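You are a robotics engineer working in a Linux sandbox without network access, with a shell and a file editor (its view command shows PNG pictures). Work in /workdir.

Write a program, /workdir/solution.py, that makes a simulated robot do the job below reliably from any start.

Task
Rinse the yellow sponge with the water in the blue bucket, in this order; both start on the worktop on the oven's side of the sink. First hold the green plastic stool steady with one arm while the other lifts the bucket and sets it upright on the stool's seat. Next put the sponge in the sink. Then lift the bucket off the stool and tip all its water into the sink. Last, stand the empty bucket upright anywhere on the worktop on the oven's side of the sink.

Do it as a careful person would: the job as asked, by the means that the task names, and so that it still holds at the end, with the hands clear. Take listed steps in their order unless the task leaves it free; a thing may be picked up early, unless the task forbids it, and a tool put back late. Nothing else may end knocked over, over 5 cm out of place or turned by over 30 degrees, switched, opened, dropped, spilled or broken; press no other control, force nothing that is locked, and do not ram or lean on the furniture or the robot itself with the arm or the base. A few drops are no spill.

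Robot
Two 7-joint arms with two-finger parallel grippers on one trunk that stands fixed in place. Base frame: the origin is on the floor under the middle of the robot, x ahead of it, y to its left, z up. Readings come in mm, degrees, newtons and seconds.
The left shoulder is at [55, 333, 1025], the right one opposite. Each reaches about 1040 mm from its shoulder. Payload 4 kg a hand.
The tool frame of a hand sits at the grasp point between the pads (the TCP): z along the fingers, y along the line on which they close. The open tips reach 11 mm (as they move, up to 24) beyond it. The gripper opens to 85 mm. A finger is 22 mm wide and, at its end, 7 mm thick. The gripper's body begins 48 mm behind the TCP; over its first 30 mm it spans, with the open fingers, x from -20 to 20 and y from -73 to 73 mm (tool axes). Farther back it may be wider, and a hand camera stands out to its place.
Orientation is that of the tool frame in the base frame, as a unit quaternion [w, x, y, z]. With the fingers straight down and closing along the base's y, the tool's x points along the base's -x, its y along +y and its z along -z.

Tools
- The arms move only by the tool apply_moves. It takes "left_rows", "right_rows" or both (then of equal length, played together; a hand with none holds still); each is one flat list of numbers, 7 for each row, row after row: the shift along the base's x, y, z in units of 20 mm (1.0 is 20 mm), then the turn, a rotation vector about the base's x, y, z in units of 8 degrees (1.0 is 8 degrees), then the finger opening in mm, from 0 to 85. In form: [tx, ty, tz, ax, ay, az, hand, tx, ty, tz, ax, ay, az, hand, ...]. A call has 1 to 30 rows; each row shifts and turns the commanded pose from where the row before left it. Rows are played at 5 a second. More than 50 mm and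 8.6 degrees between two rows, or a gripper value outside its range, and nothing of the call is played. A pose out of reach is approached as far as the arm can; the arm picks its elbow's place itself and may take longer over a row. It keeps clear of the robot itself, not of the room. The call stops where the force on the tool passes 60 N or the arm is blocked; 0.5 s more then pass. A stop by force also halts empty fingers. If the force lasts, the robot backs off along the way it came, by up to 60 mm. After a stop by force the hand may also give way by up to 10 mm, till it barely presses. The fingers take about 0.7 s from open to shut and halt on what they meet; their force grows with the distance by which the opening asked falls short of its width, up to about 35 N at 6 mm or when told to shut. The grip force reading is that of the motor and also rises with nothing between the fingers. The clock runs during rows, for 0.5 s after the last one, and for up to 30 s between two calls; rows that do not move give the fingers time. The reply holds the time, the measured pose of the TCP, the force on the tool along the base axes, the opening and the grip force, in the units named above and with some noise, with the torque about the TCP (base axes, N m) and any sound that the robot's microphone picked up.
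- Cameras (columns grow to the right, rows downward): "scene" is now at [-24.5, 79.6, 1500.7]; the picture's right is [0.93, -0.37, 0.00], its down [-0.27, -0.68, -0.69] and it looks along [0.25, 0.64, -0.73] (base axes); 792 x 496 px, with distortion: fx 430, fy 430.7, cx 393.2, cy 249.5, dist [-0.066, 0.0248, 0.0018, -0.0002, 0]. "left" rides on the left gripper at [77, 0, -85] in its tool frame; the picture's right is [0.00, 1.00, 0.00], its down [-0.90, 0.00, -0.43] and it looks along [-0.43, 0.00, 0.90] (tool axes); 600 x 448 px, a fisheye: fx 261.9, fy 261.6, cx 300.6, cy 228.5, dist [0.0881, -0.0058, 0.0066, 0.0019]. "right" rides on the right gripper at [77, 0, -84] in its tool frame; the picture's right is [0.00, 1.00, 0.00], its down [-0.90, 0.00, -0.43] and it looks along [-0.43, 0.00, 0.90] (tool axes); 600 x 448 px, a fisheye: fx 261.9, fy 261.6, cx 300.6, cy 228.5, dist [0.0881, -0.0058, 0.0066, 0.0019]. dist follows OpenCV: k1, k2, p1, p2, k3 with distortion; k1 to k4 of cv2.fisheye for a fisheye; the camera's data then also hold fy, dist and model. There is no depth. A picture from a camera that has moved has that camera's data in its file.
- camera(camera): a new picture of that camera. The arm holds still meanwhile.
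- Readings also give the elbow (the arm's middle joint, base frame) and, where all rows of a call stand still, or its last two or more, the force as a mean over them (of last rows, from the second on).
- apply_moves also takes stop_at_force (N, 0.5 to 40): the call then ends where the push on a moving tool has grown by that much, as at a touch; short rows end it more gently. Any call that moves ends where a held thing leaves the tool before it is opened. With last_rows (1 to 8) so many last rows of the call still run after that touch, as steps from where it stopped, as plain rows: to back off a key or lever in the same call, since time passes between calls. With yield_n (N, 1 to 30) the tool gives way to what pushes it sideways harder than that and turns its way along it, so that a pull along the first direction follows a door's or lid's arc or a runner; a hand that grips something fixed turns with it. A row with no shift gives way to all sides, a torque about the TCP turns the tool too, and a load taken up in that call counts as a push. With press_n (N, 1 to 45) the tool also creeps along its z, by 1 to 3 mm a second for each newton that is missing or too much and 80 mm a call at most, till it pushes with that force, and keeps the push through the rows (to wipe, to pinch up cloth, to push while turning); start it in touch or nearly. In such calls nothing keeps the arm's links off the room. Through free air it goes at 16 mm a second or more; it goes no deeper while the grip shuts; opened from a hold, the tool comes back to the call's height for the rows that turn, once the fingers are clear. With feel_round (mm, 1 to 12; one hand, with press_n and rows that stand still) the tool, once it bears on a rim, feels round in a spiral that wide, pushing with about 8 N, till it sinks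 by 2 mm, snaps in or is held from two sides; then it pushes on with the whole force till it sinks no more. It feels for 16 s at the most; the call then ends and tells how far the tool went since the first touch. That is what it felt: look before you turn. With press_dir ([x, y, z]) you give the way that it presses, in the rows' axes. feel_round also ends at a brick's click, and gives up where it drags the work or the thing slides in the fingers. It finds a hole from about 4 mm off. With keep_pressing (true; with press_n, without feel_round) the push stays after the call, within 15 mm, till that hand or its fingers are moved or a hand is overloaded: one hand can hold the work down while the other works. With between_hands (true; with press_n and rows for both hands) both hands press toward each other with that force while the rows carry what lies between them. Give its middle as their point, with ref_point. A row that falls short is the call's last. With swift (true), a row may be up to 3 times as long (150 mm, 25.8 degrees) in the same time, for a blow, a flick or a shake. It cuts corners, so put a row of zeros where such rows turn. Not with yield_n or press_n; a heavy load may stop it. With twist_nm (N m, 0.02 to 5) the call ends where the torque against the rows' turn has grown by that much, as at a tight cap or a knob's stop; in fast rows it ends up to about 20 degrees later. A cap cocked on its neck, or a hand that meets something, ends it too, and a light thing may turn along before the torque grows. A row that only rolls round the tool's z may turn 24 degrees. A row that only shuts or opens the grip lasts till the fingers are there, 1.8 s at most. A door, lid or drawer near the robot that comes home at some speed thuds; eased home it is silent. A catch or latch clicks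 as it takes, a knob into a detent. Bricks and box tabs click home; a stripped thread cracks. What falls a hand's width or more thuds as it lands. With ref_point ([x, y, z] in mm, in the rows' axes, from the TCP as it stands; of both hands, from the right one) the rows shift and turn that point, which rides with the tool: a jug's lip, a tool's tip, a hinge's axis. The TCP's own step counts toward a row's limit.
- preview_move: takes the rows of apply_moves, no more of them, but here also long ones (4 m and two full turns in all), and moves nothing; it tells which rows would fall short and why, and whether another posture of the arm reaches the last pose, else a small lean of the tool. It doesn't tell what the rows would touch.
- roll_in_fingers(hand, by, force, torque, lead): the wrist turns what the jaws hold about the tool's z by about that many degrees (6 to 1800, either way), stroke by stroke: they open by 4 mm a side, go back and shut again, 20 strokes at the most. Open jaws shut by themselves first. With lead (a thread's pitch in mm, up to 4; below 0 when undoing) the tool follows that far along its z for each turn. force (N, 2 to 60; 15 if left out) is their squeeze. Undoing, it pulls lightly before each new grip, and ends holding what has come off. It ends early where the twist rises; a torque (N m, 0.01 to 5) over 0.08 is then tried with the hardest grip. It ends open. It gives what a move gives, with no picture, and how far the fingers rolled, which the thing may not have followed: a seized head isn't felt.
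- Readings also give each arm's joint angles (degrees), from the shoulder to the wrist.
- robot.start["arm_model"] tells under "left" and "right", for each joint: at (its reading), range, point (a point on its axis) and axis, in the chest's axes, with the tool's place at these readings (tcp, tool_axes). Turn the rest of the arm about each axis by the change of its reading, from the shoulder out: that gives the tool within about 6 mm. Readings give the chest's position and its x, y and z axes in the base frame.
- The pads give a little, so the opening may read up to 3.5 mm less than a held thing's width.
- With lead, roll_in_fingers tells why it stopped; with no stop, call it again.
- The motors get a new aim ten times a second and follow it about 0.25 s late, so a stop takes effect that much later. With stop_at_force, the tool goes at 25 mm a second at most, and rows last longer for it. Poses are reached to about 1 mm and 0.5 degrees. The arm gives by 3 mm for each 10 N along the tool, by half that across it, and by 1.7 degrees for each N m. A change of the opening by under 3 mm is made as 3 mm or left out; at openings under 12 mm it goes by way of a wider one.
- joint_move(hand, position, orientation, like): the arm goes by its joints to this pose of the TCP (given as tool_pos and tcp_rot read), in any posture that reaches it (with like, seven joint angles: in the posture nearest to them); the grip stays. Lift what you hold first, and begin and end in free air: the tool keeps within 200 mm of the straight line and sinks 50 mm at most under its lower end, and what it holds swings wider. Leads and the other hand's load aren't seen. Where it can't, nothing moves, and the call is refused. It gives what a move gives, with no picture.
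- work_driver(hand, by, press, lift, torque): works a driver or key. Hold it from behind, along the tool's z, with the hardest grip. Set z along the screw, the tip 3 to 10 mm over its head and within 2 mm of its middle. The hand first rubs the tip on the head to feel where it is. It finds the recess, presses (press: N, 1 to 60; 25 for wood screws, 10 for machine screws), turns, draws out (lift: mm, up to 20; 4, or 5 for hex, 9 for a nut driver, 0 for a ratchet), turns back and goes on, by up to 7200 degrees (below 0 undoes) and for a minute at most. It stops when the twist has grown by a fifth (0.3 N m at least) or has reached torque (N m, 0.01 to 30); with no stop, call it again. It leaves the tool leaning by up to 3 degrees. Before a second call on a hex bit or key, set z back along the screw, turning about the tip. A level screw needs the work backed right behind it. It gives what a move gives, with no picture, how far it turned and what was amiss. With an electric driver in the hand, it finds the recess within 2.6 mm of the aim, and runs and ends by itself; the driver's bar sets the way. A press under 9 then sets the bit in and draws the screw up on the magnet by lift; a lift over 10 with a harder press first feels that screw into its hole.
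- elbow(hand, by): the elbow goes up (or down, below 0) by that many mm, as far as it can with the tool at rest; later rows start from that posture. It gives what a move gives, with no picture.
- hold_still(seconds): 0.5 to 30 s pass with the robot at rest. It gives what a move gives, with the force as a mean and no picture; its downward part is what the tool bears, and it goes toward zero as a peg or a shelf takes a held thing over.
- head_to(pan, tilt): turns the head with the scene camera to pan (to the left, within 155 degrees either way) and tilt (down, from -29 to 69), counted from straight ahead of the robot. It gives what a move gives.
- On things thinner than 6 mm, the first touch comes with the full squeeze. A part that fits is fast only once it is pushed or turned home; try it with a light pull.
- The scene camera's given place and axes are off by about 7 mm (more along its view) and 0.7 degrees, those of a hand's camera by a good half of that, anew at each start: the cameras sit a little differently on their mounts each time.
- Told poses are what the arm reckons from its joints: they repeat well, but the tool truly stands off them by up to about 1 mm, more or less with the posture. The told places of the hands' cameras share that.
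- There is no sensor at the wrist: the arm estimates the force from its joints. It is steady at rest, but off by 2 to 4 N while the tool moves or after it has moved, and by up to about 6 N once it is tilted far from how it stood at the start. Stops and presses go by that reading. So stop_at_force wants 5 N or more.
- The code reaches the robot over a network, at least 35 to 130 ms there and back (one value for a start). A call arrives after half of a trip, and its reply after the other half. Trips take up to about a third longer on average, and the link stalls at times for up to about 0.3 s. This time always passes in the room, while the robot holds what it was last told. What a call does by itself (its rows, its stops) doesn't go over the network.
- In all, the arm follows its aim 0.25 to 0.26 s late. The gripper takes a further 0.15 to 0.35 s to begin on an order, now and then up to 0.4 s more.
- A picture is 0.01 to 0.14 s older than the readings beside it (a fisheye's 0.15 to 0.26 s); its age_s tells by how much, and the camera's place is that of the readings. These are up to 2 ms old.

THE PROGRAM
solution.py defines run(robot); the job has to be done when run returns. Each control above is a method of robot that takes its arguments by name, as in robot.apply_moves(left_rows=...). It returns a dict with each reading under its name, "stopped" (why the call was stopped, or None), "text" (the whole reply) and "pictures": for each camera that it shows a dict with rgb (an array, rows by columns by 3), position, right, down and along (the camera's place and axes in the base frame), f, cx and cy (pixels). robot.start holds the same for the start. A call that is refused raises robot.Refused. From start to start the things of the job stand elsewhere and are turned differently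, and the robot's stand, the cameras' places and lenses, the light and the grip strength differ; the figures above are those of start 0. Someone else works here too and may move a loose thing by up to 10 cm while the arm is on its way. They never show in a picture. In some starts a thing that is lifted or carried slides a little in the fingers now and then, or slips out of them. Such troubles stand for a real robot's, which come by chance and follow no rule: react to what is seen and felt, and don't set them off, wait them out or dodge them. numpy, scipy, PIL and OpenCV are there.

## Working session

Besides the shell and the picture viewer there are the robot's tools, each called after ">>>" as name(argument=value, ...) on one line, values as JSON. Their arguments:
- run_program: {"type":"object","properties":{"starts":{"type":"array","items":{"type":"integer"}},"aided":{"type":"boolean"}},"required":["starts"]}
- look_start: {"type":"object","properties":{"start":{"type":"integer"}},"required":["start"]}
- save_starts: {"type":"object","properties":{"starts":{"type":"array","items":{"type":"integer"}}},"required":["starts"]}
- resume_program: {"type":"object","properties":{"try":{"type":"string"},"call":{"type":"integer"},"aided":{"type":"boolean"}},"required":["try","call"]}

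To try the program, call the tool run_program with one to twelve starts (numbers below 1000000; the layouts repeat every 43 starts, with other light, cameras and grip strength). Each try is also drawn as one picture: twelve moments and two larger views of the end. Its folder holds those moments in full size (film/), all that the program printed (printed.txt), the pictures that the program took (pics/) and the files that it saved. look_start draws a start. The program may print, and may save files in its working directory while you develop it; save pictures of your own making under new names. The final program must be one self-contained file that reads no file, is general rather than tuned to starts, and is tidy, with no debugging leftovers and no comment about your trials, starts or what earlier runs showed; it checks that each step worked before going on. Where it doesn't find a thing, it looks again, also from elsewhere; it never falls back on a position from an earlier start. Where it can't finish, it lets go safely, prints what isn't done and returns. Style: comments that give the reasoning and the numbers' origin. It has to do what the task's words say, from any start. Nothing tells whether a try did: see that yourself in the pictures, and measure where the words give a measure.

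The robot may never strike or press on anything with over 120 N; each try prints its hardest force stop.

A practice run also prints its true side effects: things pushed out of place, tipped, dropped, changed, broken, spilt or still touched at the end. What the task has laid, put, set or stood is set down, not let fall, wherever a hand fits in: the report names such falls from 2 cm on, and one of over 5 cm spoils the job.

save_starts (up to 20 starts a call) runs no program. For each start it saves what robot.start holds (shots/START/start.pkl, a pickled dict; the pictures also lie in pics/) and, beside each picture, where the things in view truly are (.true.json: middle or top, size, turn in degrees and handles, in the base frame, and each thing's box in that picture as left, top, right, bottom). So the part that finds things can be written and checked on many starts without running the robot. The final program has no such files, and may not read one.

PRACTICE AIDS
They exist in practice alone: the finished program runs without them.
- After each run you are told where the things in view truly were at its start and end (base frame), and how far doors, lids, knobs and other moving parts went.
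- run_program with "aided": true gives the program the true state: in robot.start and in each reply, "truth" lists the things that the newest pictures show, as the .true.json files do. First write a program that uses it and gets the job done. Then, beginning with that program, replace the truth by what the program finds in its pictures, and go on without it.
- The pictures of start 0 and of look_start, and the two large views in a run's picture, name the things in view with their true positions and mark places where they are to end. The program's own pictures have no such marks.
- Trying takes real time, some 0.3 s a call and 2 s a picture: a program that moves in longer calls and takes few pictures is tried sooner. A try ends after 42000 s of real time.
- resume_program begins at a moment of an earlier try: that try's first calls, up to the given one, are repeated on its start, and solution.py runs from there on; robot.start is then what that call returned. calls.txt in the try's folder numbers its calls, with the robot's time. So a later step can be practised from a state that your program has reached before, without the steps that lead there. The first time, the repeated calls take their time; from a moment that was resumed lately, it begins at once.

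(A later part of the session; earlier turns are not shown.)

View /workdir/runs/031_start143/film.png

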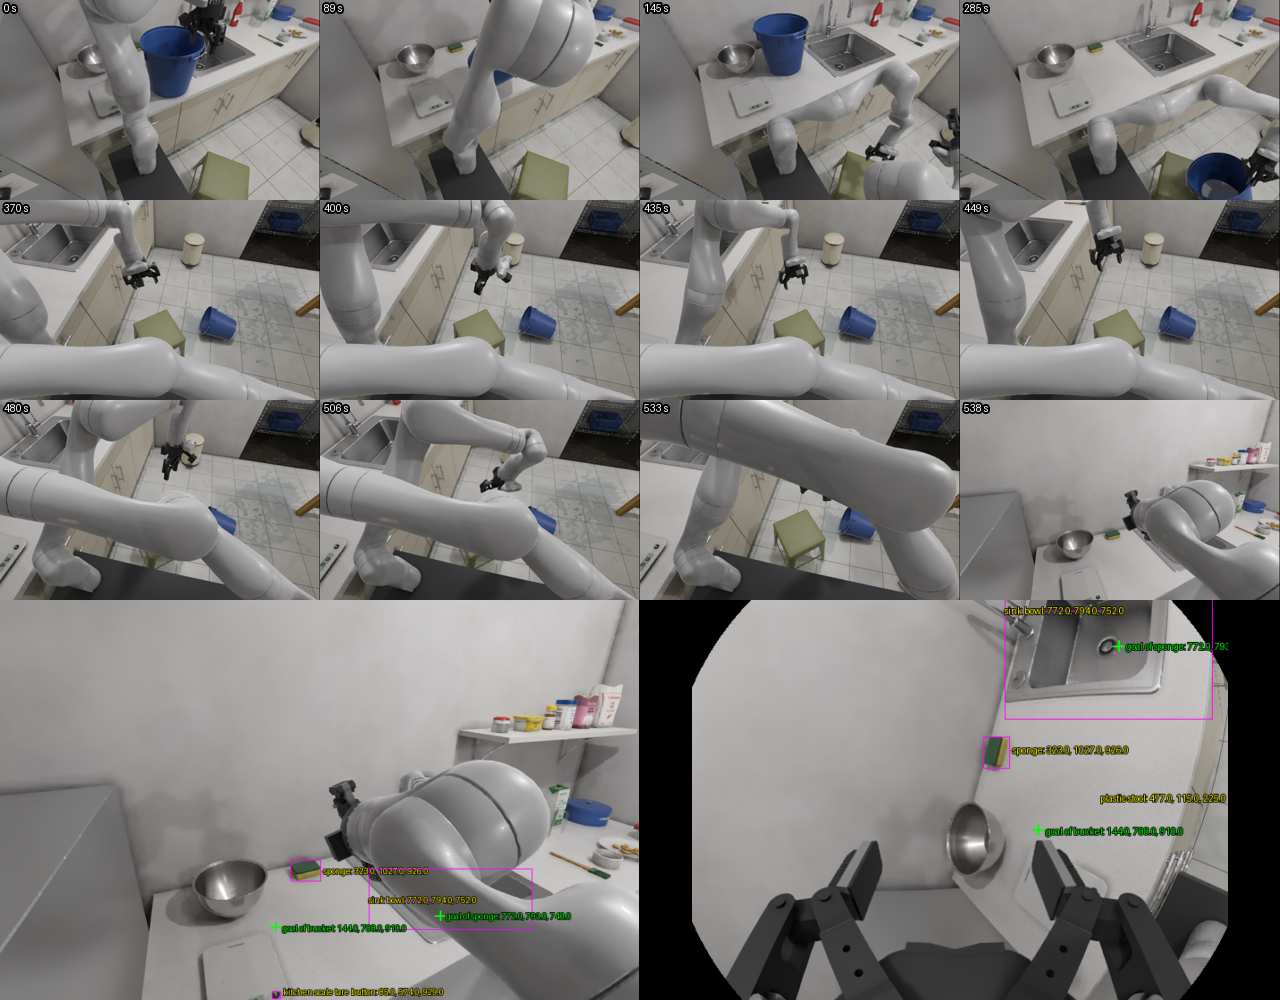

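```bash
cd /workdir && cut -c1-200 runs/031_start143/log.txt | sed -n 90,135p; grep -h -B1 -A8 "reach 3 7" runs/031_start169/log.txt | cut -c1-150
```

```text
 256.9 #118  weight 11.6 F [2.7, 1.5, -11.6] w 8.0 q [-20, 54, -35, 92, -7, 60, 160]
 258.4 #119  reach 3 7 TOUCH off [0, 0, 33] F [1.7, 1.3, -11.6] w 8.0 q [-20, 56, -35, 92, -7, 59, 160]
 262.7 #120  reach 3 18 free off [39, -84, 34] F [2.1, 4.5, -7.6] w 8.3 q [-10, 60, -36, 82, -8, 60, 153]
 265.4 #121  reach 2 18 TOUCH off [15, -33, 59] F [1.7, 4.2, -6.7] w 8.3 q [-1, 62, -32, 71, -6, 66, 144]
 266.6 #122  weight 6.2 F [0.6, 1.2, -6.2] w 8.3 q [-1, 62, -33, 72, -7, 66, 145]
 270.2 #124  reach 2 18 TOUCH off [40, -89, 51] F [1.6, 1.2, -7.5] w 8.3 q [10, 69, -29, 52, -4, 78, 135]
 271.5 #125  weight 7.4 F [0.5, 2.9, -7.4] w 8.3 q [10, 69, -29, 52, -4, 78, 135]
 273.7 #127  reach 2 18 TOUCH off [46, -104, 53] F [-0.2, 3.2, -5.0] w 8.0 q [12, 70, -29, 47, -4, 81, 133]
 274.9 #128  weight 7.9 F [1.7, 4.2, -7.9] w 8.0 q [12, 70, -29, 47, -4, 80, 133]
 277.3 #130  reach 2 18 TOUCH off [52, -113, 57] F [-1.0, 2.9, -4.1] w 8.0 q [14, 72, -29, 42, -4, 84, 132]
 278.5 #131  weight 7.1 F [1.0, 2.7, -7.1] w 8.0 q [14, 72, -29, 43, -4, 84, 132]
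 280.9 #133  reach 2 18 TOUCH off [56, -122, 61] F [0.9, 2.4, -6.4] w 8.0 q [15, 72, -29, 40, -4, 85, 132]
 282.1 #134  weight 8.3 F [2.5, 3.7, -8.3] w 8.0 q [15, 72, -29, 40, -4, 84, 132]
 285.4 #136  reach 2 18 free off [56, -123, 49] F [3.4, 0.4, -11.1] w 9.3 q [16, 74, -28, 38, -4, 86, 130]
 288.7 #137  reach 1 18 TOUCH off [9, -15, 73] F [3.2, 0.4, -8.0] w 11.5 q [18, 78, -24, 34, -1, 92, 126]
 289.9 #138  weight 7.8 F [3.0, 0.3, -7.8] w 11.5 q [18, 78, -24, 34, -1, 92, 126]
      #139 apply_moves STOPPED stopped in row 1 (left hand): the held thing left the tool; the commanded pose is now the measured one ['heard: thud', 'stopped in row 1 (left hand): the held thing left
 294.0 #140  reach 1 18 free off [0, 0, 50] F [2.8, 3.4, 1.6] w 0.0 q [19, 80, -23, 32, 0, 95, 125]
 296.9 #141  reach 1 14 free off [0, 1, -8] F [1.4, 1.3, 1.2] w 0.0 q [20, 86, -22, 29, 1, 92, 127]
 300.7 #143  reach 0  free off [0, 0, 1] F [0.8, 1.0, -0.9] w 60.2 q [20, 79, -23, 28, 0, 99, 123]
 302.2 #144 == set_bucket_down
 306.2 #146  reach 0  free off [1, 0, 0] F [-0.8, 1.6, -1.7] w 85.1 q [6, 117, -11, 104, 17, -78, -149]
 306.2 #146 == let_go
   #149 sight bucket hand False None 450.0 [h265 seen 109 stray 0.00 firm 5]
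   #152 sight bucket head False None 450.0 [h265 seen 140 stray 0.00 firm 14]
   #155 sight bucket head False None 450.0 [h265 seen 137 stray 0.00 firm 15]
   #158 sight bucket head False None 450.0 
   #161 sight bucket hand False None 450.0 
   #164 sight bucket head False None 450.0 
   #167 sight bucket head False None 450.0 [h265 seen 142 stray 0.00 firm 15]
   #170 sight bucket head False None 450.0 
   #173 sight bucket hand False None 450.0 [h265 seen 119 stray 0.00 firm 9]
   #176 sight bucket head False None 450.0 [h265 seen 100 stray 0.00 firm 9]
   #179 sight bucket head False None 450.0 [h265 seen 109 stray 0.00 firm 9]
   #182 sight bucket head False None 450.0 
   #191 sight bucket hand False None 450.0 
   #194 sight bucket head False None 450.0 
   #197 sight bucket head False None 450.0 
   #200 sight bucket head False None 450.0 
   #203 sight bucket hand False None 450.0 
   #206 sight bucket head False None 450.0 [h265 seen 185 stray 0.00 firm 9]
   #209 sight bucket head False None 450.0 [h265 seen 182 stray 0.00 firm 9]
   #212 sight bucket head False None 450.0 
   #215 sight bucket hand False None 450.0 
   #218 sight bucket head False None 450.0 [h265 seen 163 stray 0.00 firm 16]
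   #221 sight bucket head False None 450.0 [h265 seen 183 stray 0.00 firm 16]
  87.4 #33  weight 12.1 F [-1.1, 3.2, -12.1] w 7.5 q [55, 27, 144, 89, 156, -74, 150]
  89.0 #34  reach 3 7 free off [1, -1, 25] F [-2.3, -1.2, -10.4] w 7.5 q [55, 28, 143, 93, 156, -70, 151]
  90.0 #35  reach 4  free off [0, 1, 0] F [-1.3, 2.8, -12.6] w 7.5 q [55, 27, 144, 88, 157, -74, 151]
  90.0 #35 == lift_bucket
   carry route 4 stops, rooms min [114, 58, 40] ends [137, 58, 74] [180, 58, 40] 0s
 100.2 #39  weight 10.8 F [-2.0, 1.1, -10.8] w 7.5 q [63, 62, 58, 93, 166, -65, 34]
 103.0 #40  reach 3 7 TOUCH off [1, 0, 2] F [-0.8, 2.0, -3.1] w 7.5 q [64, 69, 61, 93, 157, -64, 38]
 103.8 #41  reach 3 18 free off [3, 3, 1] F [-0.5, 1.5, -2.9] w 7.5 q [63, 69, 61, 93, 157, -64, 39]
 108.6 #42  reach 2 18 free off [3, 4, 1] F [-3.1, 0.9, -4.9] w 7.5 q [39, 71, 53, 74, 156, -73, 54]
 113.3 #43  reach 1 18 free off [-1, -1, 4] F [-1.6, 1.9, 1.9] w 7.5 q [18, 83, 47, 42, 154, -91, 60]
 114.4 #44  reach 1 14 free off [3, 1, -1] F [1.6, 3.0, 11.2] w 8.3 q [18, 84, 47, 41, 154, -91, 59]
 119.0 #46  reach 0  free off [-2, -2, -7] F [-2.2, 1.4, 2.1] w 60.1 q [20, 77, 50, 44, 157, -94, 61]
 120.8 #47 == set_bucket_down
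 125.7 #49  reach 0  free off [1, 0, 0] F [-1.3, 1.2, 1.0] w 85.3 q [55, 110, 1, 89, -168, 67, 4]
   #53 sight bucket hand True [520, 295] y41 450.0 [h265 seen 778 stray 0.00 firm 258]
--
 280.5 #103  weight 1.2 F [-0.1, -0.2, -1.2] w 4.7 q [-113, -53, -123, 118, -7, 21, -116]
 281.6 #104  reach 3 7 TOUCH off [1, -2, 54] F [0.7, -1.1, -7.6] w 4.7 q [-113, -53, -122, 118, -7, 21, -116]
 282.4 #105  reach 4  free off [0, 1, 2] F [-0.7, -0.2, -4.0] w 4.7 q [-114, -53, -123, 118, -7, 22, -115]
Hitch: the bucket slides in the jaws.
 283.6 #106  weight 2.6 F [-0.7, -0.4, -2.6] w 4.7 q [-114, -53, -123, 118, -7, 22, -115]
   carry route 2 stops, rooms min [120, 54, 52] ends [133, 54, 54] [120, 60, 52] 0s
 286.0 #108  weight -0.6 F [1.5, 1.9, 0.6] w 5.2 q [-110, -51, -123, 122, -4, 21, -121]
 287.0 #109  reach 3 7 TOUCH off [0, -1, 48] F [-2.3, 1.6, -8.6] w 5.2 q [-110, -51, -123, 121, -4, 22, -120]
 291.6 #110  reach 3 18 free off [98, 0, 36] F [-0.2, 0.0, 1.3] w 3.9 q [-122, -56, -128, 106, -4, 26, -117]
 297.1 #111  reach 2 18 free off [99, 0, 35] F [-3.2, 1.6, -5.1] w 3.9 q [-142, -64, -138, 72, -5, 53, -106]
 300.4 #112  reach 1 18 TOUCH off [4, 0, 48] F [-0.7, 2.6, 0.4] w 3.9 q [-148, -73, -142, 57, -6, 69, -100]
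 301.5 #113  weight -0.0 F [0.6, 2.1, 0.0] w 3.9 q [-148, -72, -142, 59, -6, 67, -100]
 304.1 #115  reach 1 18 free off [7, -1, 48] F [6.8, 2.3, 10.6] w 3.9 q [-148, -73, -141, 56, -6, 70, -99]
 305.4 #116  reach 1 14 TOUCH off [7, -1, 47] F [0.4, 2.3, -4.0] w 4.4 q [-148, -73, -141, 56, -6, 69, -99]
 309.4 #118  reach 0  free off [0, 0, 1] F [-2.1, 2.0, 2.1] w 60.8 q [-149, -71, -140, 53, -6, 75, -96]
 311.0 #119 == set_bucket_down
--
 369.6 #135  weight 10.3 F [-2.1, -0.4, -10.3] w 6.5 q [68, 51, 55, 121, 1, 21, -125]
 371.3 #136  reach 3 7 free off [1, 0, 25] F [-1.9, 3.3, -10.8] w 6.5 q [66, 54, 52, 121, -2, 17, -125]
 372.5 #137  reach 4  free off [-1, 0, 0] F [-1.3, 1.7, -11.9] w 6.5 q [68, 51, 56, 121, -2, 21, -122]
 372.5 #137 == lift_bucket
   carry route 3 stops, rooms min [101, 51, 52] ends [134, 51, 52] [168, 117, 75] 0s
 380.7 #140  weight 11.6 F [-2.0, 0.0, -11.6] w 6.5 q [75, -20, 58, 81, 14, 69, -32]
 384.9 #142  weight 12.5 F [1.2, 1.3, -12.5] w 6.5 q [74, -22, 79, 83, -16, 66, -7]
 388.4 #144  weight 11.8 F [0.9, 0.9, -11.8] w 6.5 q [91, -28, 113, 78, -35, 78, 14]
 391.9 #146  weight 11.0 F [1.0, -2.0, -11.0] w 7.3 q [97, -37, 129, 70, -38, 87, 20]
 394.5 #148  weight 12.5 F [0.9, -1.1, -12.5] w 8.1 q [98, -47, 129, 60, -36, 93, 17]
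--
 441.5 #169  weight 3.4 F [1.7, -1.3, -3.4] w 6.5 q [48, -30, 105, 54, -7, 101, 28]
 444.5 #170  reach 3 7 TOUCH off [0, 0, -1] F [-0.7, -0.4, -2.2] w 6.5 q [43, -30, 104, 65, -7, 93, 32]
 445.5 #171  reach 3 18 free off [0, 1, -1] F [0.5, 0.8, -1.8] w 6.5 q [43, -31, 104, 65, -8, 93, 32]
 451.0 #172  reach 2 18 free off [1, -1, 1] F [-1.2, -0.1, 0.3] w 6.5 q [0, -15, 64, 91, -13, 74, 39]
 455.7 #173  reach 1 18 free off [-1, 1, 0] F [-0.8, 1.8, 2.3] w 6.8 q [-18, -22, 22, 113, 9, 54, 14]
 456.6 #174  reach 1 14 free off [0, 1, -2] F [-2.7, 0.2, 12.5] w 7.3 q [-17, -22, 23, 113, 8, 53, 14]
 461.5 #176  reach 0  free off [1, -1, -8] F [0.2, 1.3, 0.6] w 60.3 q [-15, -21, 23, 97, 4, 69, 15]
 463.3 #177 == set_bucket_down
   #180 sight bucket hand True [241, 694] y-63 910.0 [h265 seen 802 stray 0.00 firm 299]
   kitchen [674, 799] -0.6 None
```

```bash
cd /workdir && for d in runs/031*; do echo $d; grep -h "PLAN hold\|PLAN pour\| grip 0\| grip 36\|reach 3 7\|18 TOUCH\|reach 1 14 T" $d/log.txt | cut -c1-110; done | grep -v "^runs/031_start143" | head -230; sed -n 30,36p runs/031_start143/calls.txt | cut -c1-300
```

```text
runs/031_start130
   PLAN hold 14s ('right', 'press', 40, 'ease 11', 'left sc 9 rooms [40, 35] scores [38, 12] grip 1')
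  38.6 #10  grip 0 F [0.3, -0.9, 0.9] w 0.0 q [43, 36, 0, 35, 0, 109, 137]
 102.3 #31  grip 0 F [1.0, -2.6, -0.1] w 9.2 q [-124, 34, -107, 96, -134, -63, 141]
 110.1 #36  reach 3 7 free off [-1, 0, 25] F [0.0, -1.1, -11.4] w 8.1 q [-55, 23, -70, 67, -118, -100, 138]
 147.1 #50  reach 3 7 TOUCH off [0, 0, -1] F [0.7, -2.5, -12.4] w 8.1 q [-89, 65, 50, 88, 144, -89, 67]
 158.9 #54  reach 1 14 TOUCH off [2, 3, 0] F [-0.2, 0.3, -6.1] w 8.1 q [-49, 74, 53, 95, 136, -76, 28]
   PLAN pour 27s left sc 19 rooms [40, 40, 40] scores [30, 27, 39] grip 0
   PLAN pour 24s left sc 19 rooms [40, 40, 40] scores [28, 28, 40] grip 0
 381.1 #134  grip 0 F [0.7, -2.7, 3.2] w 10.0 q [-56, 73, 51, 90, -25, 51, -85]
 388.7 #139  reach 3 7 free off [0, -1, 24] F [0.7, 0.1, -11.0] w 8.5 q [-36, 59, 61, 122, -34, 16, -89]
 481.5 #181  reach 3 7 TOUCH off [0, -1, 5] F [0.8, -1.2, -2.6] w 8.9 q [-82, 6, -29, 78, -19, 64, 0]
 493.0 #185  reach 1 14 TOUCH off [0, -1, 4] F [1.2, -0.6, 1.4] w 10.0 q [-32, 21, -31, 73, 41, 72, -51]
runs/031_start141
   PLAN hold 2s ('right', 'leg', 36, 'ease 35', 'left sc 35 rooms [40, 40] scores [39, 39] grip 1')
  46.2 #16  grip 0 F [-4.8, -0.1, 0.8] w 51.5 q [20, 119, -2, 50, -71, 49, -16]
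  66.7 #26  grip 0 F [-1.2, -1.4, 2.8] w 10.1 q [-19, -14, 78, 99, -11, 60, 34]
  74.5 #31  reach 3 7 free off [1, 0, 26] F [0.8, 2.4, -10.5] w 8.4 q [-39, -10, 9, 89, 31, 76, -13]
  89.8 #37  reach 3 7 TOUCH off [0, -1, 4] F [0.0, 0.7, -7.8] w 8.4 q [31, 61, 22, 76, -8, 85, -120]
 101.2 #41  reach 1 14 TOUCH off [-1, -1, 2] F [1.4, 0.0, -1.2] w 10.1 q [72, 60, 28, 109, -15, 47, -156]
 102.5 #42  reach 1 14 TOUCH off [0, -1, 3] F [0.9, 0.3, -1.8] w 9.5 q [72, 60, 28, 108, -15, 48, -156]
   PLAN pour 22s left sc 20 rooms [36, 40, 40] scores [24, 32, 39] grip 0
   PLAN pour 19s left sc 23 rooms [40, 40, 40] scores [28, 31, 40] grip 0
 252.3 #96  grip 0 F [-0.6, -1.0, 0.6] w 8.7 q [-26, 65, -30, 98, 22, 57, 160]
 261.1 #101  reach 3 7 free off [0, -1, 24] F [1.1, 0.1, -10.1] w 8.1 q [10, 59, -25, 80, 15, 85, 126]
 344.0 #138  reach 3 7 TOUCH off [0, -1, -2] F [-2.1, -0.1, 0.3] w 7.6 q [-97, 16, -4, 66, -36, 84, 32]
   PLAN hold 2s ('right', 'leg', 28, 'ease 27', 'left sc 35 rooms [40, 40] scores [40, 39] grip 1')
  55.8 #18  grip 0 F [-2.2, -0.8, -0.4] w 54.1 q [-127, -124, -157, 81, -6, -63, 150]
  79.3 #28  grip 0 F [3.6, 0.6, 2.9] w 9.3 q [-96, -8, -14, 104, -28, 61, 38]
  86.9 #33  reach 3 7 TOUCH off [0, 0, 45] F [2.9, 0.7, -13.6] w 7.7 q [-112, -21, -61, 81, 3, 76, 4]
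  96.1 #38  reach 3 7 TOUCH off [0, 0, 9] F [2.9, 1.9, -8.6] w 7.7 q [-84, 11, -48, 74, 38, 71, -10]
 101.2 #40  reach 2 18 TOUCH off [9, -9, 27] F [2.9, 2.0, -4.7] w 7.7 q [-102, 13, -47, 72, 17, 64, 9]
 110.5 #45  reach 1 14 TOUCH off [1, -1, 7] F [2.4, 2.4, -4.4] w 9.0 q [-118, 28, -50, 69, 1, 64, 24]
 111.9 #46  reach 1 14 TOUCH off [1, -1, 8] F [3.7, 0.7, -4.6] w 9.0 q [-118, 27, -49, 70, 1, 64, 24]
   PLAN hold 2s ('right', 'leg', 30, 'ease 28', 'left sc 36 rooms [40, 40] scores [40, 39] grip 1')
 172.0 #71  grip 0 F [0.8, 0.6, -0.6] w 52.5 q [12, 122, -15, 81, 14, -62, -152]
 192.8 #80  grip 0 F [6.8, 3.0, 0.2] w 9.3 q [-85, 10, 2, 86, -19, 56, 22]
 201.2 #85  reach 3 7 free off [-1, 0, 26] F [2.1, 1.8, -13.6] w 8.0 q [-50, 13, -6, 65, 34, 79, -18]
 221.0 #93  reach 3 7 TOUCH off [0, 0, 27] F [3.4, 1.1, -12.2] w 7.7 q [-21, 56, -35, 95, -8, 54, 160]
 226.6 #95  reach 2 18 TOUCH off [0, 0, 56] F [-0.5, 3.1, -7.7] w 8.0 q [-7, 60, -34, 80, -8, 60, 148]
 230.9 #98  reach 2 18 TOUCH off [21, -38, 55] F [2.9, 1.8, -6.5] w 8.0 q [0, 63, -32, 69, -7, 67, 141]
 234.7 #101  reach 2 18 TOUCH off [36, -66, 53] F [0.9, 2.1, -9.7] w 8.0 q [5, 66, -30, 60, -6, 72, 137]
 238.4 #104  reach 2 18 TOUCH off [48, -88, 52] F [1.4, 3.1, -6.8] w 8.0 q [9, 69, -29, 52, -6, 77, 134]
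 242.0 #107  reach 2 18 TOUCH off [55, -101, 53] F [2.8, 2.2, -6.5] w 8.3 q [11, 70, -29, 48, -5, 79, 132]
 245.8 #110  reach 2 18 TOUCH off [59, -107, 54] F [1.8, 1.7, -10.7] w 8.3 q [12, 71, -29, 46, -5, 80, 131]
 249.6 #113  reach 2 18 TOUCH off [61, -113, 55] F [1.7, 0.1, -8.4] w 9.0 q [12, 71, -29, 44, -5, 81, 131]
 258.4 #119  reach 3 7 TOUCH off [0, 0, 33] F [1.7, 1.3, -11.6] w 8.0 q [-20, 56, -35, 92, -7, 59, 160]
 265.4 #121  reach 2 18 TOUCH off [15, -33, 59] F [1.7, 4.2, -6.7] w 8.3 q [-1, 62, -32, 71, -6, 66, 144]
 270.2 #124  reach 2 18 TOUCH off [40, -89, 51] F [1.6, 1.2, -7.5] w 8.3 q [10, 69, -29, 52, -4, 78, 135]
 273.7 #127  reach 2 18 TOUCH off [46, -104, 53] F [-0.2, 3.2, -5.0] w 8.0 q [12, 70, -29, 47, -4, 81, 133]
 277.3 #130  reach 2 18 TOUCH off [52, -113, 57] F [-1.0, 2.9, -4.1] w 8.0 q [14, 72, -29, 42, -4, 84, 132]
 280.9 #133  reach 2 18 TOUCH off [56, -122, 61] F [0.9, 2.4, -6.4] w 8.0 q [15, 72, -29, 40, -4, 85, 132]
 288.7 #137  reach 1 18 TOUCH off [9, -15, 73] F [3.2, 0.4, -8.0] w 11.5 q [18, 78, -24, 34, -1, 92, 126]
runs/031_start153
   PLAN hold 2s ('right', 'leg', 32, 'ease 31', 'left sc 35 rooms [40, 40] scores [40, 39] grip 1')
  53.8 #16  grip 0 F [-1.1, -2.2, -1.7] w 51.9 q [-37, 120, -4, 79, 108, -34, -158]
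  72.3 #25  grip 0 F [-2.2, -0.8, -1.8] w 11.6 q [-46, 25, -2, 65, -29, 71, 46]
  80.0 #30  reach 3 7 free off [1, -2, 25] F [-1.3, -0.5, -11.6] w 9.2 q [-12, 7, -2, 72, 16, 64, 13]
  96.0 #38  reach 3 7 TOUCH off [-1, 0, 5] F [1.6, -0.7, -8.9] w 9.2 q [56, 58, -30, 89, 82, 63, -95]
 107.5 #42  reach 1 14 TOUCH off [2, 2, 2] F [0.2, -0.4, -5.8] w 12.0 q [12, 64, -36, 117, 144, 38, -136]
 108.8 #43  reach 1 14 TOUCH off [1, 0, 2] F [-1.1, -1.5, -5.7] w 12.0 q [11, 65, -37, 117, 144, 38, -135]
   PLAN pour 19s left sc 4 rooms [40, 10, 40] scores [39, 1, 40] grip 1
   PLAN pour 20s left sc 3 rooms [40, 15, 40] scores [39, -1, 40] grip 1
 253.7 #103  grip 0 F [-3.2, 0.3, -0.5] w 11.6 q [9, 66, -39, 118, 144, 40, -135]
 261.6 #108  reach 3 7 free off [-1, 0, 24] F [-0.8, -1.0, -12.1] w 9.7 q [51, 57, -32, 92, 83, 65, -95]
 322.0 #140  reach 3 7 TOUCH off [0, 0, 8] F [-1.9, 0.4, -3.2] w 9.7 q [-2, 18, -3, 62, 23, 68, 3]
 333.9 #144  reach 1 14 TOUCH off [0, 0, 3] F [-0.6, -1.6, -1.6] w 12.5 q [-42, 32, -10, 54, -18, 70, 33]
runs/031_start154
   PLAN hold 2s ('right', 'leg', 36, 'ease 35', 'left sc 34 rooms [40, 40] scores [39, 39] grip 1')
  41.7 #13  grip 0 F [-3.8, -0.9, 0.5] w 52.0 q [-3, 119, 2, 50, -66, 54, -14]
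  58.9 #22  grip 0 F [3.8, -1.5, 2.1] w 8.8 q [-83, -15, 20, 109, -23, 65, 44]
  66.5 #27  reach 3 7 free off [0, 0, 25] F [-0.2, -0.1, -13.9] w 8.1 q [-97, -25, -36, 93, 7, 74, 3]
  84.7 #34  reach 3 7 TOUCH off [1, 0, 13] F [-0.5, -0.4, -8.0] w 8.1 q [34, 53, -35, 108, 97, 59, -101]
  96.1 #38  reach 1 14 TOUCH off [-3, -5, 17] F [-0.4, 0.2, -4.5] w 8.5 q [-16, 65, -42, 116, 146, 25, -115]
   PLAN pour 21s left sc 24 rooms [40, 40, 40] scores [35, 31, 38] grip 0
   PLAN pour 21s left sc 18 rooms [40, 40, 40] scores [36, 22, 39] grip 0
 259.3 #95  grip 0 F [-1.1, 0.0, -2.7] w 10.8 q [-22, 76, -53, 99, 34, 40, 101]
 267.6 #100  reach 3 7 free off [0, 0, 24] F [0.5, -1.4, -14.5] w 8.8 q [12, 81, -49, 34, 20, 103, 92]
 341.1 #136  reach 3 7 TOUCH off [0, 0, 6] F [0.2, -1.8, -3.3] w 8.8 q [-117, 26, -45, 56, -20, 96, 36]
 352.5 #140  reach 1 14 TOUCH off [-1, -1, 2] F [2.7, -0.4, -1.9] w 11.2 q [-125, -21, -44, 106, -38, 65, 60]
 353.6 #141  reach 1 14 TOUCH off [0, -1, 2] F [1.3, -1.3, -0.6] w 11.2 q [-124, -21, -44, 106, -38, 64, 60]
runs/031_start155
   PLAN hold 2s ('right', 'leg', 37, 'ease 36', 'left sc 35 rooms [40, 40] scores [38, 39] grip 1')
  45.8 #16  grip 0 F [-1.1, 0.0, 1.1] w 53.7 q [6, 120, -7, 63, -129, 46, 10]
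  65.8 #25  grip 0 F [0.2, -2.0, -0.7] w 11.1 q [-115, -36, -12, 118, -12, 64, -6]
  73.5 #30  reach 3 7 free off [1, 0, 26] F [0.8, 0.0, -11.8] w 8.4 q [-155, -33, -71, 74, 2, 95, -21]
  88.9 #37  reach 3 7 TOUCH off [0, -1, 5] F [0.5, -0.4, -9.8] w 8.4 q [-136, -74, -142, 45, -10, 97, -96]
 100.4 #41  reach 1 14 TOUCH off [0, 0, 1] F [-0.8, -0.7, -4.1] w 11.1 q [-100, -66, -137, 109, -19, 36, -119]
 101.6 #42  reach 1 14 TOUCH off [-2, 1, 2] F [-1.4, -0.2, -3.5] w 10.8 q [-99, -66, -137, 110, -20, 35, -119]
   PLAN pour 4s left sc 25 rooms [40, 40, 40] scores [38, 31, 38] grip 0
   PLAN pour 25s left sc 24 rooms [40, 40, 40] scores [39, 30, 38] grip 0
 234.1 #96  grip 0 F [1.7, -0.4, 2.5] w 11.1 q [146, -64, 145, 129, 4, 5, 123]
 241.7 #101  reach 3 7 free off [0, 1, 25] F [0.4, 0.4, -10.9] w 10.0 q [166, -65, 140, 74, 6, 75, 87]
 320.1 #135  reach 3 7 TOUCH off [1, 0, 17] F [-0.6, -0.7, -5.2] w 9.2 q [69, 33, 162, 100, -8, 72, -41]
 326.4 #137  reach 2 18 TOUCH off [16, 9, 37] F [-0.5, -0.6, -0.1] w 9.7 q [47, 23, 123, 86, 0, 76, -58]
 334.8 #142  reach 1 14 TOUCH off [-1, 0, 14] F [1.7, 0.2, 0.2] w 10.5 q [7, 33, 83, 75, -2, 86, -54]
 336.0 #143  reach 1 14 TOUCH off [0, 0, 14] F [1.6, 0.3, 0.4] w 10.5 q [7, 33, 83, 75, -2, 86, -54]
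runs/031_start157
   PLAN hold 2s []
  72.7 #23  grip 0 F [2.0, -0.8, 1.2] w 11.1 q [20, 19, -2, 81, 4, 35, 5]
  82.2 #28  reach 3 7 free off [-1, -2, 27] F [1.6, -1.9, -16.4] w 9.2 q [-13, 34, -14, 42, -30, 73, 20]
  88.6 #32  reach 3 7 TOUCH off [-1, 1, 4] F [0.9, -1.1, -10.2] w 9.2 q [4, 35, -1, 41, -37, 70, 19]
   PLAN hold 27s ('left', 'leg', 24, 'ease 8', 'right sc -1 rooms [40, 11] scores [38, 9] grip 6')
 175.8 #55  grip 0 F [-2.3, -1.8, 0.4] w 52.2 q [-135, -123, -154, 24, -86, 60, -44]
 200.2 #65  grip 0 F [3.0, 2.2, 0.8] w 11.1 q [41, 44, 67, 58, 106, -69, -139]
 208.2 #70  reach 3 7 free off [-1, 1, 24] F [-1.0, 1.8, -13.9] w 8.9 q [65, 47, 88, 40, 128, -71, -157]
 229.8 #79  reach 3 7 TOUCH off [0, 1, 3] F [0.1, -0.1, -10.8] w 8.9 q [2, 62, 32, 90, 164, -85, 56]
 237.7 #82  reach 1 18 TOUCH off [12, -65, 61] F [-1.0, -0.5, -5.7] w 8.9 q [27, 60, 33, 102, 156, -73, 31]
 241.4 #85  reach 1 18 TOUCH off [8, -34, 53] F [0.1, -0.7, -7.2] w 8.9 q [32, 61, 33, 102, 154, -73, 25]
 247.4 #89  reach 1 14 TOUCH off [0, 0, 2] F [1.0, -0.5, -4.1] w 10.7 q [40, 69, 32, 98, 151, -71, 15]
 248.5 #90  reach 1 14 TOUCH off [1, 1, 1] F [-0.9, -0.7, -3.3] w 11.1 q [40, 69, 32, 98, 151, -71, 15]
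   PLAN pour 19s right sc -2 rooms [11, 40, 40] scores [9, 29, 32] grip 6
   PLAN pour 19s right sc -2 rooms [11, 40, 40] scores [9, 22, 32] grip 6
 406.7 #140  grip 0 F [-1.8, -1.8, 1.0] w 11.5 q [42, 70, 37, 98, -32, 73, -161]
 414.6 #145  reach 3 7 free off [1, -1, 25] F [1.3, -0.6, -11.0] w 9.2 q [9, 60, 35, 94, -20, 86, -125]
 477.0 #179  reach 3 7 TOUCH off [0, -1, 4] F [1.9, 0.9, -2.6] w 9.6 q [39, 36, -16, 40, 40, 66, -10]
runs/031_start162
   PLAN hold 2s ('right', 'leg', 36, 'ease 35', 'left sc 35 rooms [40, 40] scores [39, 38] grip 1')
  44.4 #15  grip 0 F [2.1, -1.9, 3.6] w 52.8 q [7, 119, -7, 56, -125, 40, 2]
  70.7 #24  grip 0 F [3.7, 0.0, -0.7] w 7.0 q [-43, 26, 85, 86, 122, -86, -111]
  78.5 #29  reach 3 7 free off [1, 0, 24] F [1.0, -0.6, -11.1] w 7.0 q [11, 38, 129, 84, 134, -81, -123]
  94.6 #35  reach 3 7 TOUCH off [2, 1, 2] F [1.8, -2.3, -11.9] w 7.0 q [26, 48, 33, 130, 73, -60, 18]
   PLAN pour 17s left sc 20 rooms [40, 37, 40] scores [38, 25, 39] grip 0
   PLAN pour 20s left sc 11 rooms [40, 32, 40] scores [38, 14, 39] grip 0
 254.9 #91  grip 0 F [-2.1, -1.8, -1.0] w 8.3 q [-128, -86, -124, 41, -26, 74, -85]
 263.9 #96  reach 3 7 free off [0, 0, 26] F [1.3, -2.2, -11.6] w 8.0 q [-101, -59, -122, 114, -40, 13, -74]
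 344.9 #135  reach 3 7 TOUCH off [-1, -1, 2] F [0.7, -1.7, -2.5] w 7.7 q [-100, 22, -21, 58, -30, 88, 31]
runs/031_start163
   PLAN hold 1s ('right', 'leg', 34, 'ease 33', 'left sc 35 rooms [40, 40] scores [39, 39] grip 0')
  54.1 #17  grip 0 F [0.1, 0.7, 0.2] w 52.4 q [160, -121, 156, 57, 147, -32, 155]
  71.1 #25  grip 0 F [-2.5, -0.6, 1.3] w 9.6 q [18, -14, 28, 107, 35, 65, -44]
  78.8 #30  reach 3 7 free off [1, 0, 26] F [-1.7, 0.2, -9.2] w 7.9 q [26, -38, 52, 87, 20, 77, -20]
  93.7 #36  reach 3 7 TOUCH off [-1, 0, 24] F [-1.2, 0.3, -6.9] w 7.9 q [29, 50, 32, 104, -92, 54, 93]
 100.8 #38  reach 2 18 TOUCH off [-10, -17, 50] F [-1.1, -0.1, -5.2] w 7.9 q [48, 46, 30, 114, -111, 38, 103]
 105.3 #41  reach 2 18 TOUCH off [-41, -60, 43] F [-2.0, -0.3, -4.8] w 7.9 q [60, 46, 31, 115, -121, 30, 105]
 108.8 #44  reach 2 18 TOUCH off [-51, -75, 44] F [-0.9, -0.1, -7.0] w 7.9 q [63, 47, 31, 115, -122, 28, 104]
 112.5 #47  reach 2 18 TOUCH off [-55, -83, 46] F [0.3, 0.5, -6.5] w 7.9 q [63, 46, 31, 114, -121, 27, 102]
 116.2 #50  reach 2 18 TOUCH off [-61, -88, 48] F [-2.4, 0.3, -5.4] w 8.8 q [65, 46, 31, 114, -121, 26, 101]
 121.0 #54  reach 1 18 TOUCH off [-16, -25, 105] F [-1.9, -0.5, -7.9] w 8.8 q [67, 46, 32, 114, -121, 23, 100]
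 129.0 #58  reach 1 14 TOUCH off [0, 1, 23] F [-2.1, -1.1, -3.1] w 8.4 q [79, 62, 42, 111, -136, 20, 107]
 130.3 #59  reach 1 14 TOUCH off [-1, -1, 23] F [-2.8, -1.4, -3.8] w 8.4 q [79, 62, 42, 111, -135, 21, 106]
   PLAN pour 21s left sc 22 rooms [40, 38, 40] scores [39, 28, 39] grip 0
   PLAN pour 20s left sc 20 rooms [40, 32, 40] scores [39, 23, 38] grip 0
 334.7 #129  grip 0 F [0.5, 0.9, 2.2] w 10.3 q [62, 63, 37, 124, -135, 52, 155]
 343.4 #134  reach 3 7 free off [1, 0, 25] F [0.3, 0.5, -10.5] w 7.9 q [29, 60, 36, 81, -75, 76, 97]
 416.2 #171  reach 3 7 TOUCH off [0, 0, 1] F [-1.0, 0.4, -3.1] w 6.8 q [20, 34, 149, 99, -50, 87, 15]
runs/031_start165
   PLAN hold 6s ('right', 'leg', 35, 'ease 30', 'left sc 28 rooms [40, 40] scores [39, 30] grip 0')
  49.6 #16  grip 0 F [-3.7, 1.0, 3.9] w 51.7 q [48, 119, 3, 52, 159, 38, 2]
  67.2 #25  grip 0 F [-2.7, -0.7, -0.2] w 9.2 q [29, 22, 93, 92, 1, 64, -31]
  74.9 #30  reach 3 7 free off [-1, 0, 25] F [-1.5, 1.1, -15.3] w 8.2 q [52, 18, 161, 94, -34, 76, 9]
  91.1 #38  reach 3 7 TOUCH off [-1, 0, 9] F [-1.1, 1.1, -11.6] w 8.2 q [10, 73, 54, 60, -82, 99, 100]
 102.6 #42  reach 1 14 TOUCH off [1, 0, 8] F [0.6, -0.7, -7.8] w 8.2 q [39, 70, 52, 128, -119, 76, 164]
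 103.8 #43  reach 1 14 TOUCH off [1, -1, 8] F [-2.5, 0.8, -5.5] w 8.2 q [38, 70, 52, 128, -119, 76, 164]
   PLAN pour 22s left sc 26 rooms [40, 40, 40] scores [38, 32, 38] grip 0
   PLAN pour 25s left sc 26 rooms [40, 40, 40] scores [38, 30, 38] grip 0
 294.7 #110  grip 0 F [0.2, 1.6, 0.3] w 8.2 q [-138, -77, -119, 125, -118, 85, 157]
 303.2 #115  reach 3 7 free off [0, 1, 26] F [-0.7, -0.1, -16.3] w 7.5 q [-166, -73, -118, 69, -86, 104, 106]
 373.6 #150  reach 3 7 TOUCH off [0, 0, 13] F [-2.3, -0.6, -4.3] w 7.5 q [-137, 25, -64, 63, -15, 92, 31]
 385.2 #154  reach 1 14 TOUCH off [0, 0, 11] F [-2.2, -1.9, -1.2] w 8.2 q [-142, -32, -41, 108, -48, 77, 69]
runs/031_start168
   PLAN hold 2s ('right', 'leg', 33, 'ease 33', 'left sc 32 rooms [40, 40] scores [37, 38] grip 0')
  45.5 #15  grip 0 F [-2.0, -3.7, 2.9] w 52.4 q [17, 120, 0, 46, 118, -52, 160]
  63.5 #23  grip 0 F [0.2, -0.1, 0.7] w 9.1 q [21, -38, 46, 110, 34, 65, 1]
  71.0 #28  reach 3 7 free off [1, 0, 26] F [0.0, 0.5, -8.9] w 7.6 q [53, -48, 75, 51, 22, 106, 15]
  85.6 #36  reach 3 7 TOUCH off [0, 1, 2] F [1.0, -3.4, -8.9] w 7.6 q [163, -70, 128, 81, 22, 78, 86]
  96.7 #40  reach 1 14 TOUCH off [0, 1, 1] F [-0.6, -2.6, 0.2] w 6.5 q [129, -70, 137, 132, 52, 23, 99]
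   PLAN pour 18s left sc 25 rooms [40, 40, 40] scores [39, 31, 38] grip 0
   PLAN pour 20s left sc 22 rooms [40, 40, 40] scores [38, 28, 39] grip 0
 237.3 #95  grip 0 F [2.6, -1.8, 3.0] w 9.7 q [-49, 70, -43, 132, 52, 21, 96]
 245.5 #100  reach 3 7 free off [0, 0, 25] F [-0.1, -1.8, -7.1] w 7.6 q [-19, 67, -54, 88, 21, 75, 83]
 311.6 #134  reach 3 7 TOUCH off [0, 0, 2] F [-1.2, 0.1, -2.3] w 7.6 q [-113, 26, -36, 55, -23, 93, 35]
runs/031_start169
   PLAN hold 1s ('right', 'leg', 37, 'ease 36', 'left sc 34 rooms [40, 40] scores [38, 38] grip 0')
  51.0 #16  grip 0 F [-3.6, -0.6, 1.9] w 52.0 q [56, 119, 0, 60, -165, 47, -2]
  81.0 #29  grip 0 F [1.7, 2.9, 1.6] w 8.3 q [12, 44, 92, 69, 160, -85, 142]
  89.0 #34  reach 3 7 free off [1, -1, 25] F [-2.3, -1.2, -10.4] w 7.5 q [55, 28, 143, 93, 156, -70, 151]
 103.0 #40  reach 3 7 TOUCH off [1, 0, 2] F [-0.8, 2.0, -3.1] w 7.5 q [64, 69, 61, 93, 157, -64, 38]
   PLAN pour 21s left sc 28 rooms [40, 40, 40] scores [39, 32, 38] grip 0
   PLAN pour 23s left sc 23 rooms [40, 40, 40] scores [39, 29, 38] grip 0
 274.0 #99  grip 0 F [-2.5, 0.0, 2.2] w 9.1 q [-150, -78, -144, 54, -6, 69, -100]
 281.6 #104  reach 3 7 TOUCH off [1, -2, 54] F [0.7, -1.1, -7.6] w 4.7 q [-113, -53, -122, 118, -7, 21, -116]
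 287.0 #109  reach 3 7 TOUCH off [0, -1, 48] F [-2.3, 1.6, -8.6] w 5.2 q [-110, -51, -123, 121, -4, 22, -120]
 300.4 #112  reach 1 18 TOUCH off [4, 0, 48] F [-0.7, 2.6, 0.4] w 3.9 q [-148, -73, -142, 57, -6, 69, -100]
 305.4 #116  reach 1 14 TOUCH off [7, -1, 47] F [0.4, 2.3, -4.0] w 4.4 q [-148, -73, -141, 56, -6, 69, -99]
   PLAN pour 23s left sc 25 rooms [40, 40, 40] scores [39, 30, 38] grip 0
 363.2 #131  grip 0 F [0.7, 0.3, 1.8] w 7.3 q [30, 76, 31, 57, -1, 68, -105]
 371.3 #136  reach 3 7 free off [1, 0, 25] F [-1.9, 3.3, -10.8] w 6.5 q [66, 54, 52, 121, -2, 17, -125]
 444.5 #170  reach 3 7 TOUCH off [0, 0, -1] F [-0.7, -0.4, -2.2] w 6.5 q [43, -30, 104, 65, -7, 93, 32]
30 83.0 s apply_moves
31 84.4 s apply_moves
32 85.6 s hold_still
33 86.9 s apply_moves
34 87.7 s apply_moves
35 88.8 s hold_still
36 92.3 s joint_move
```

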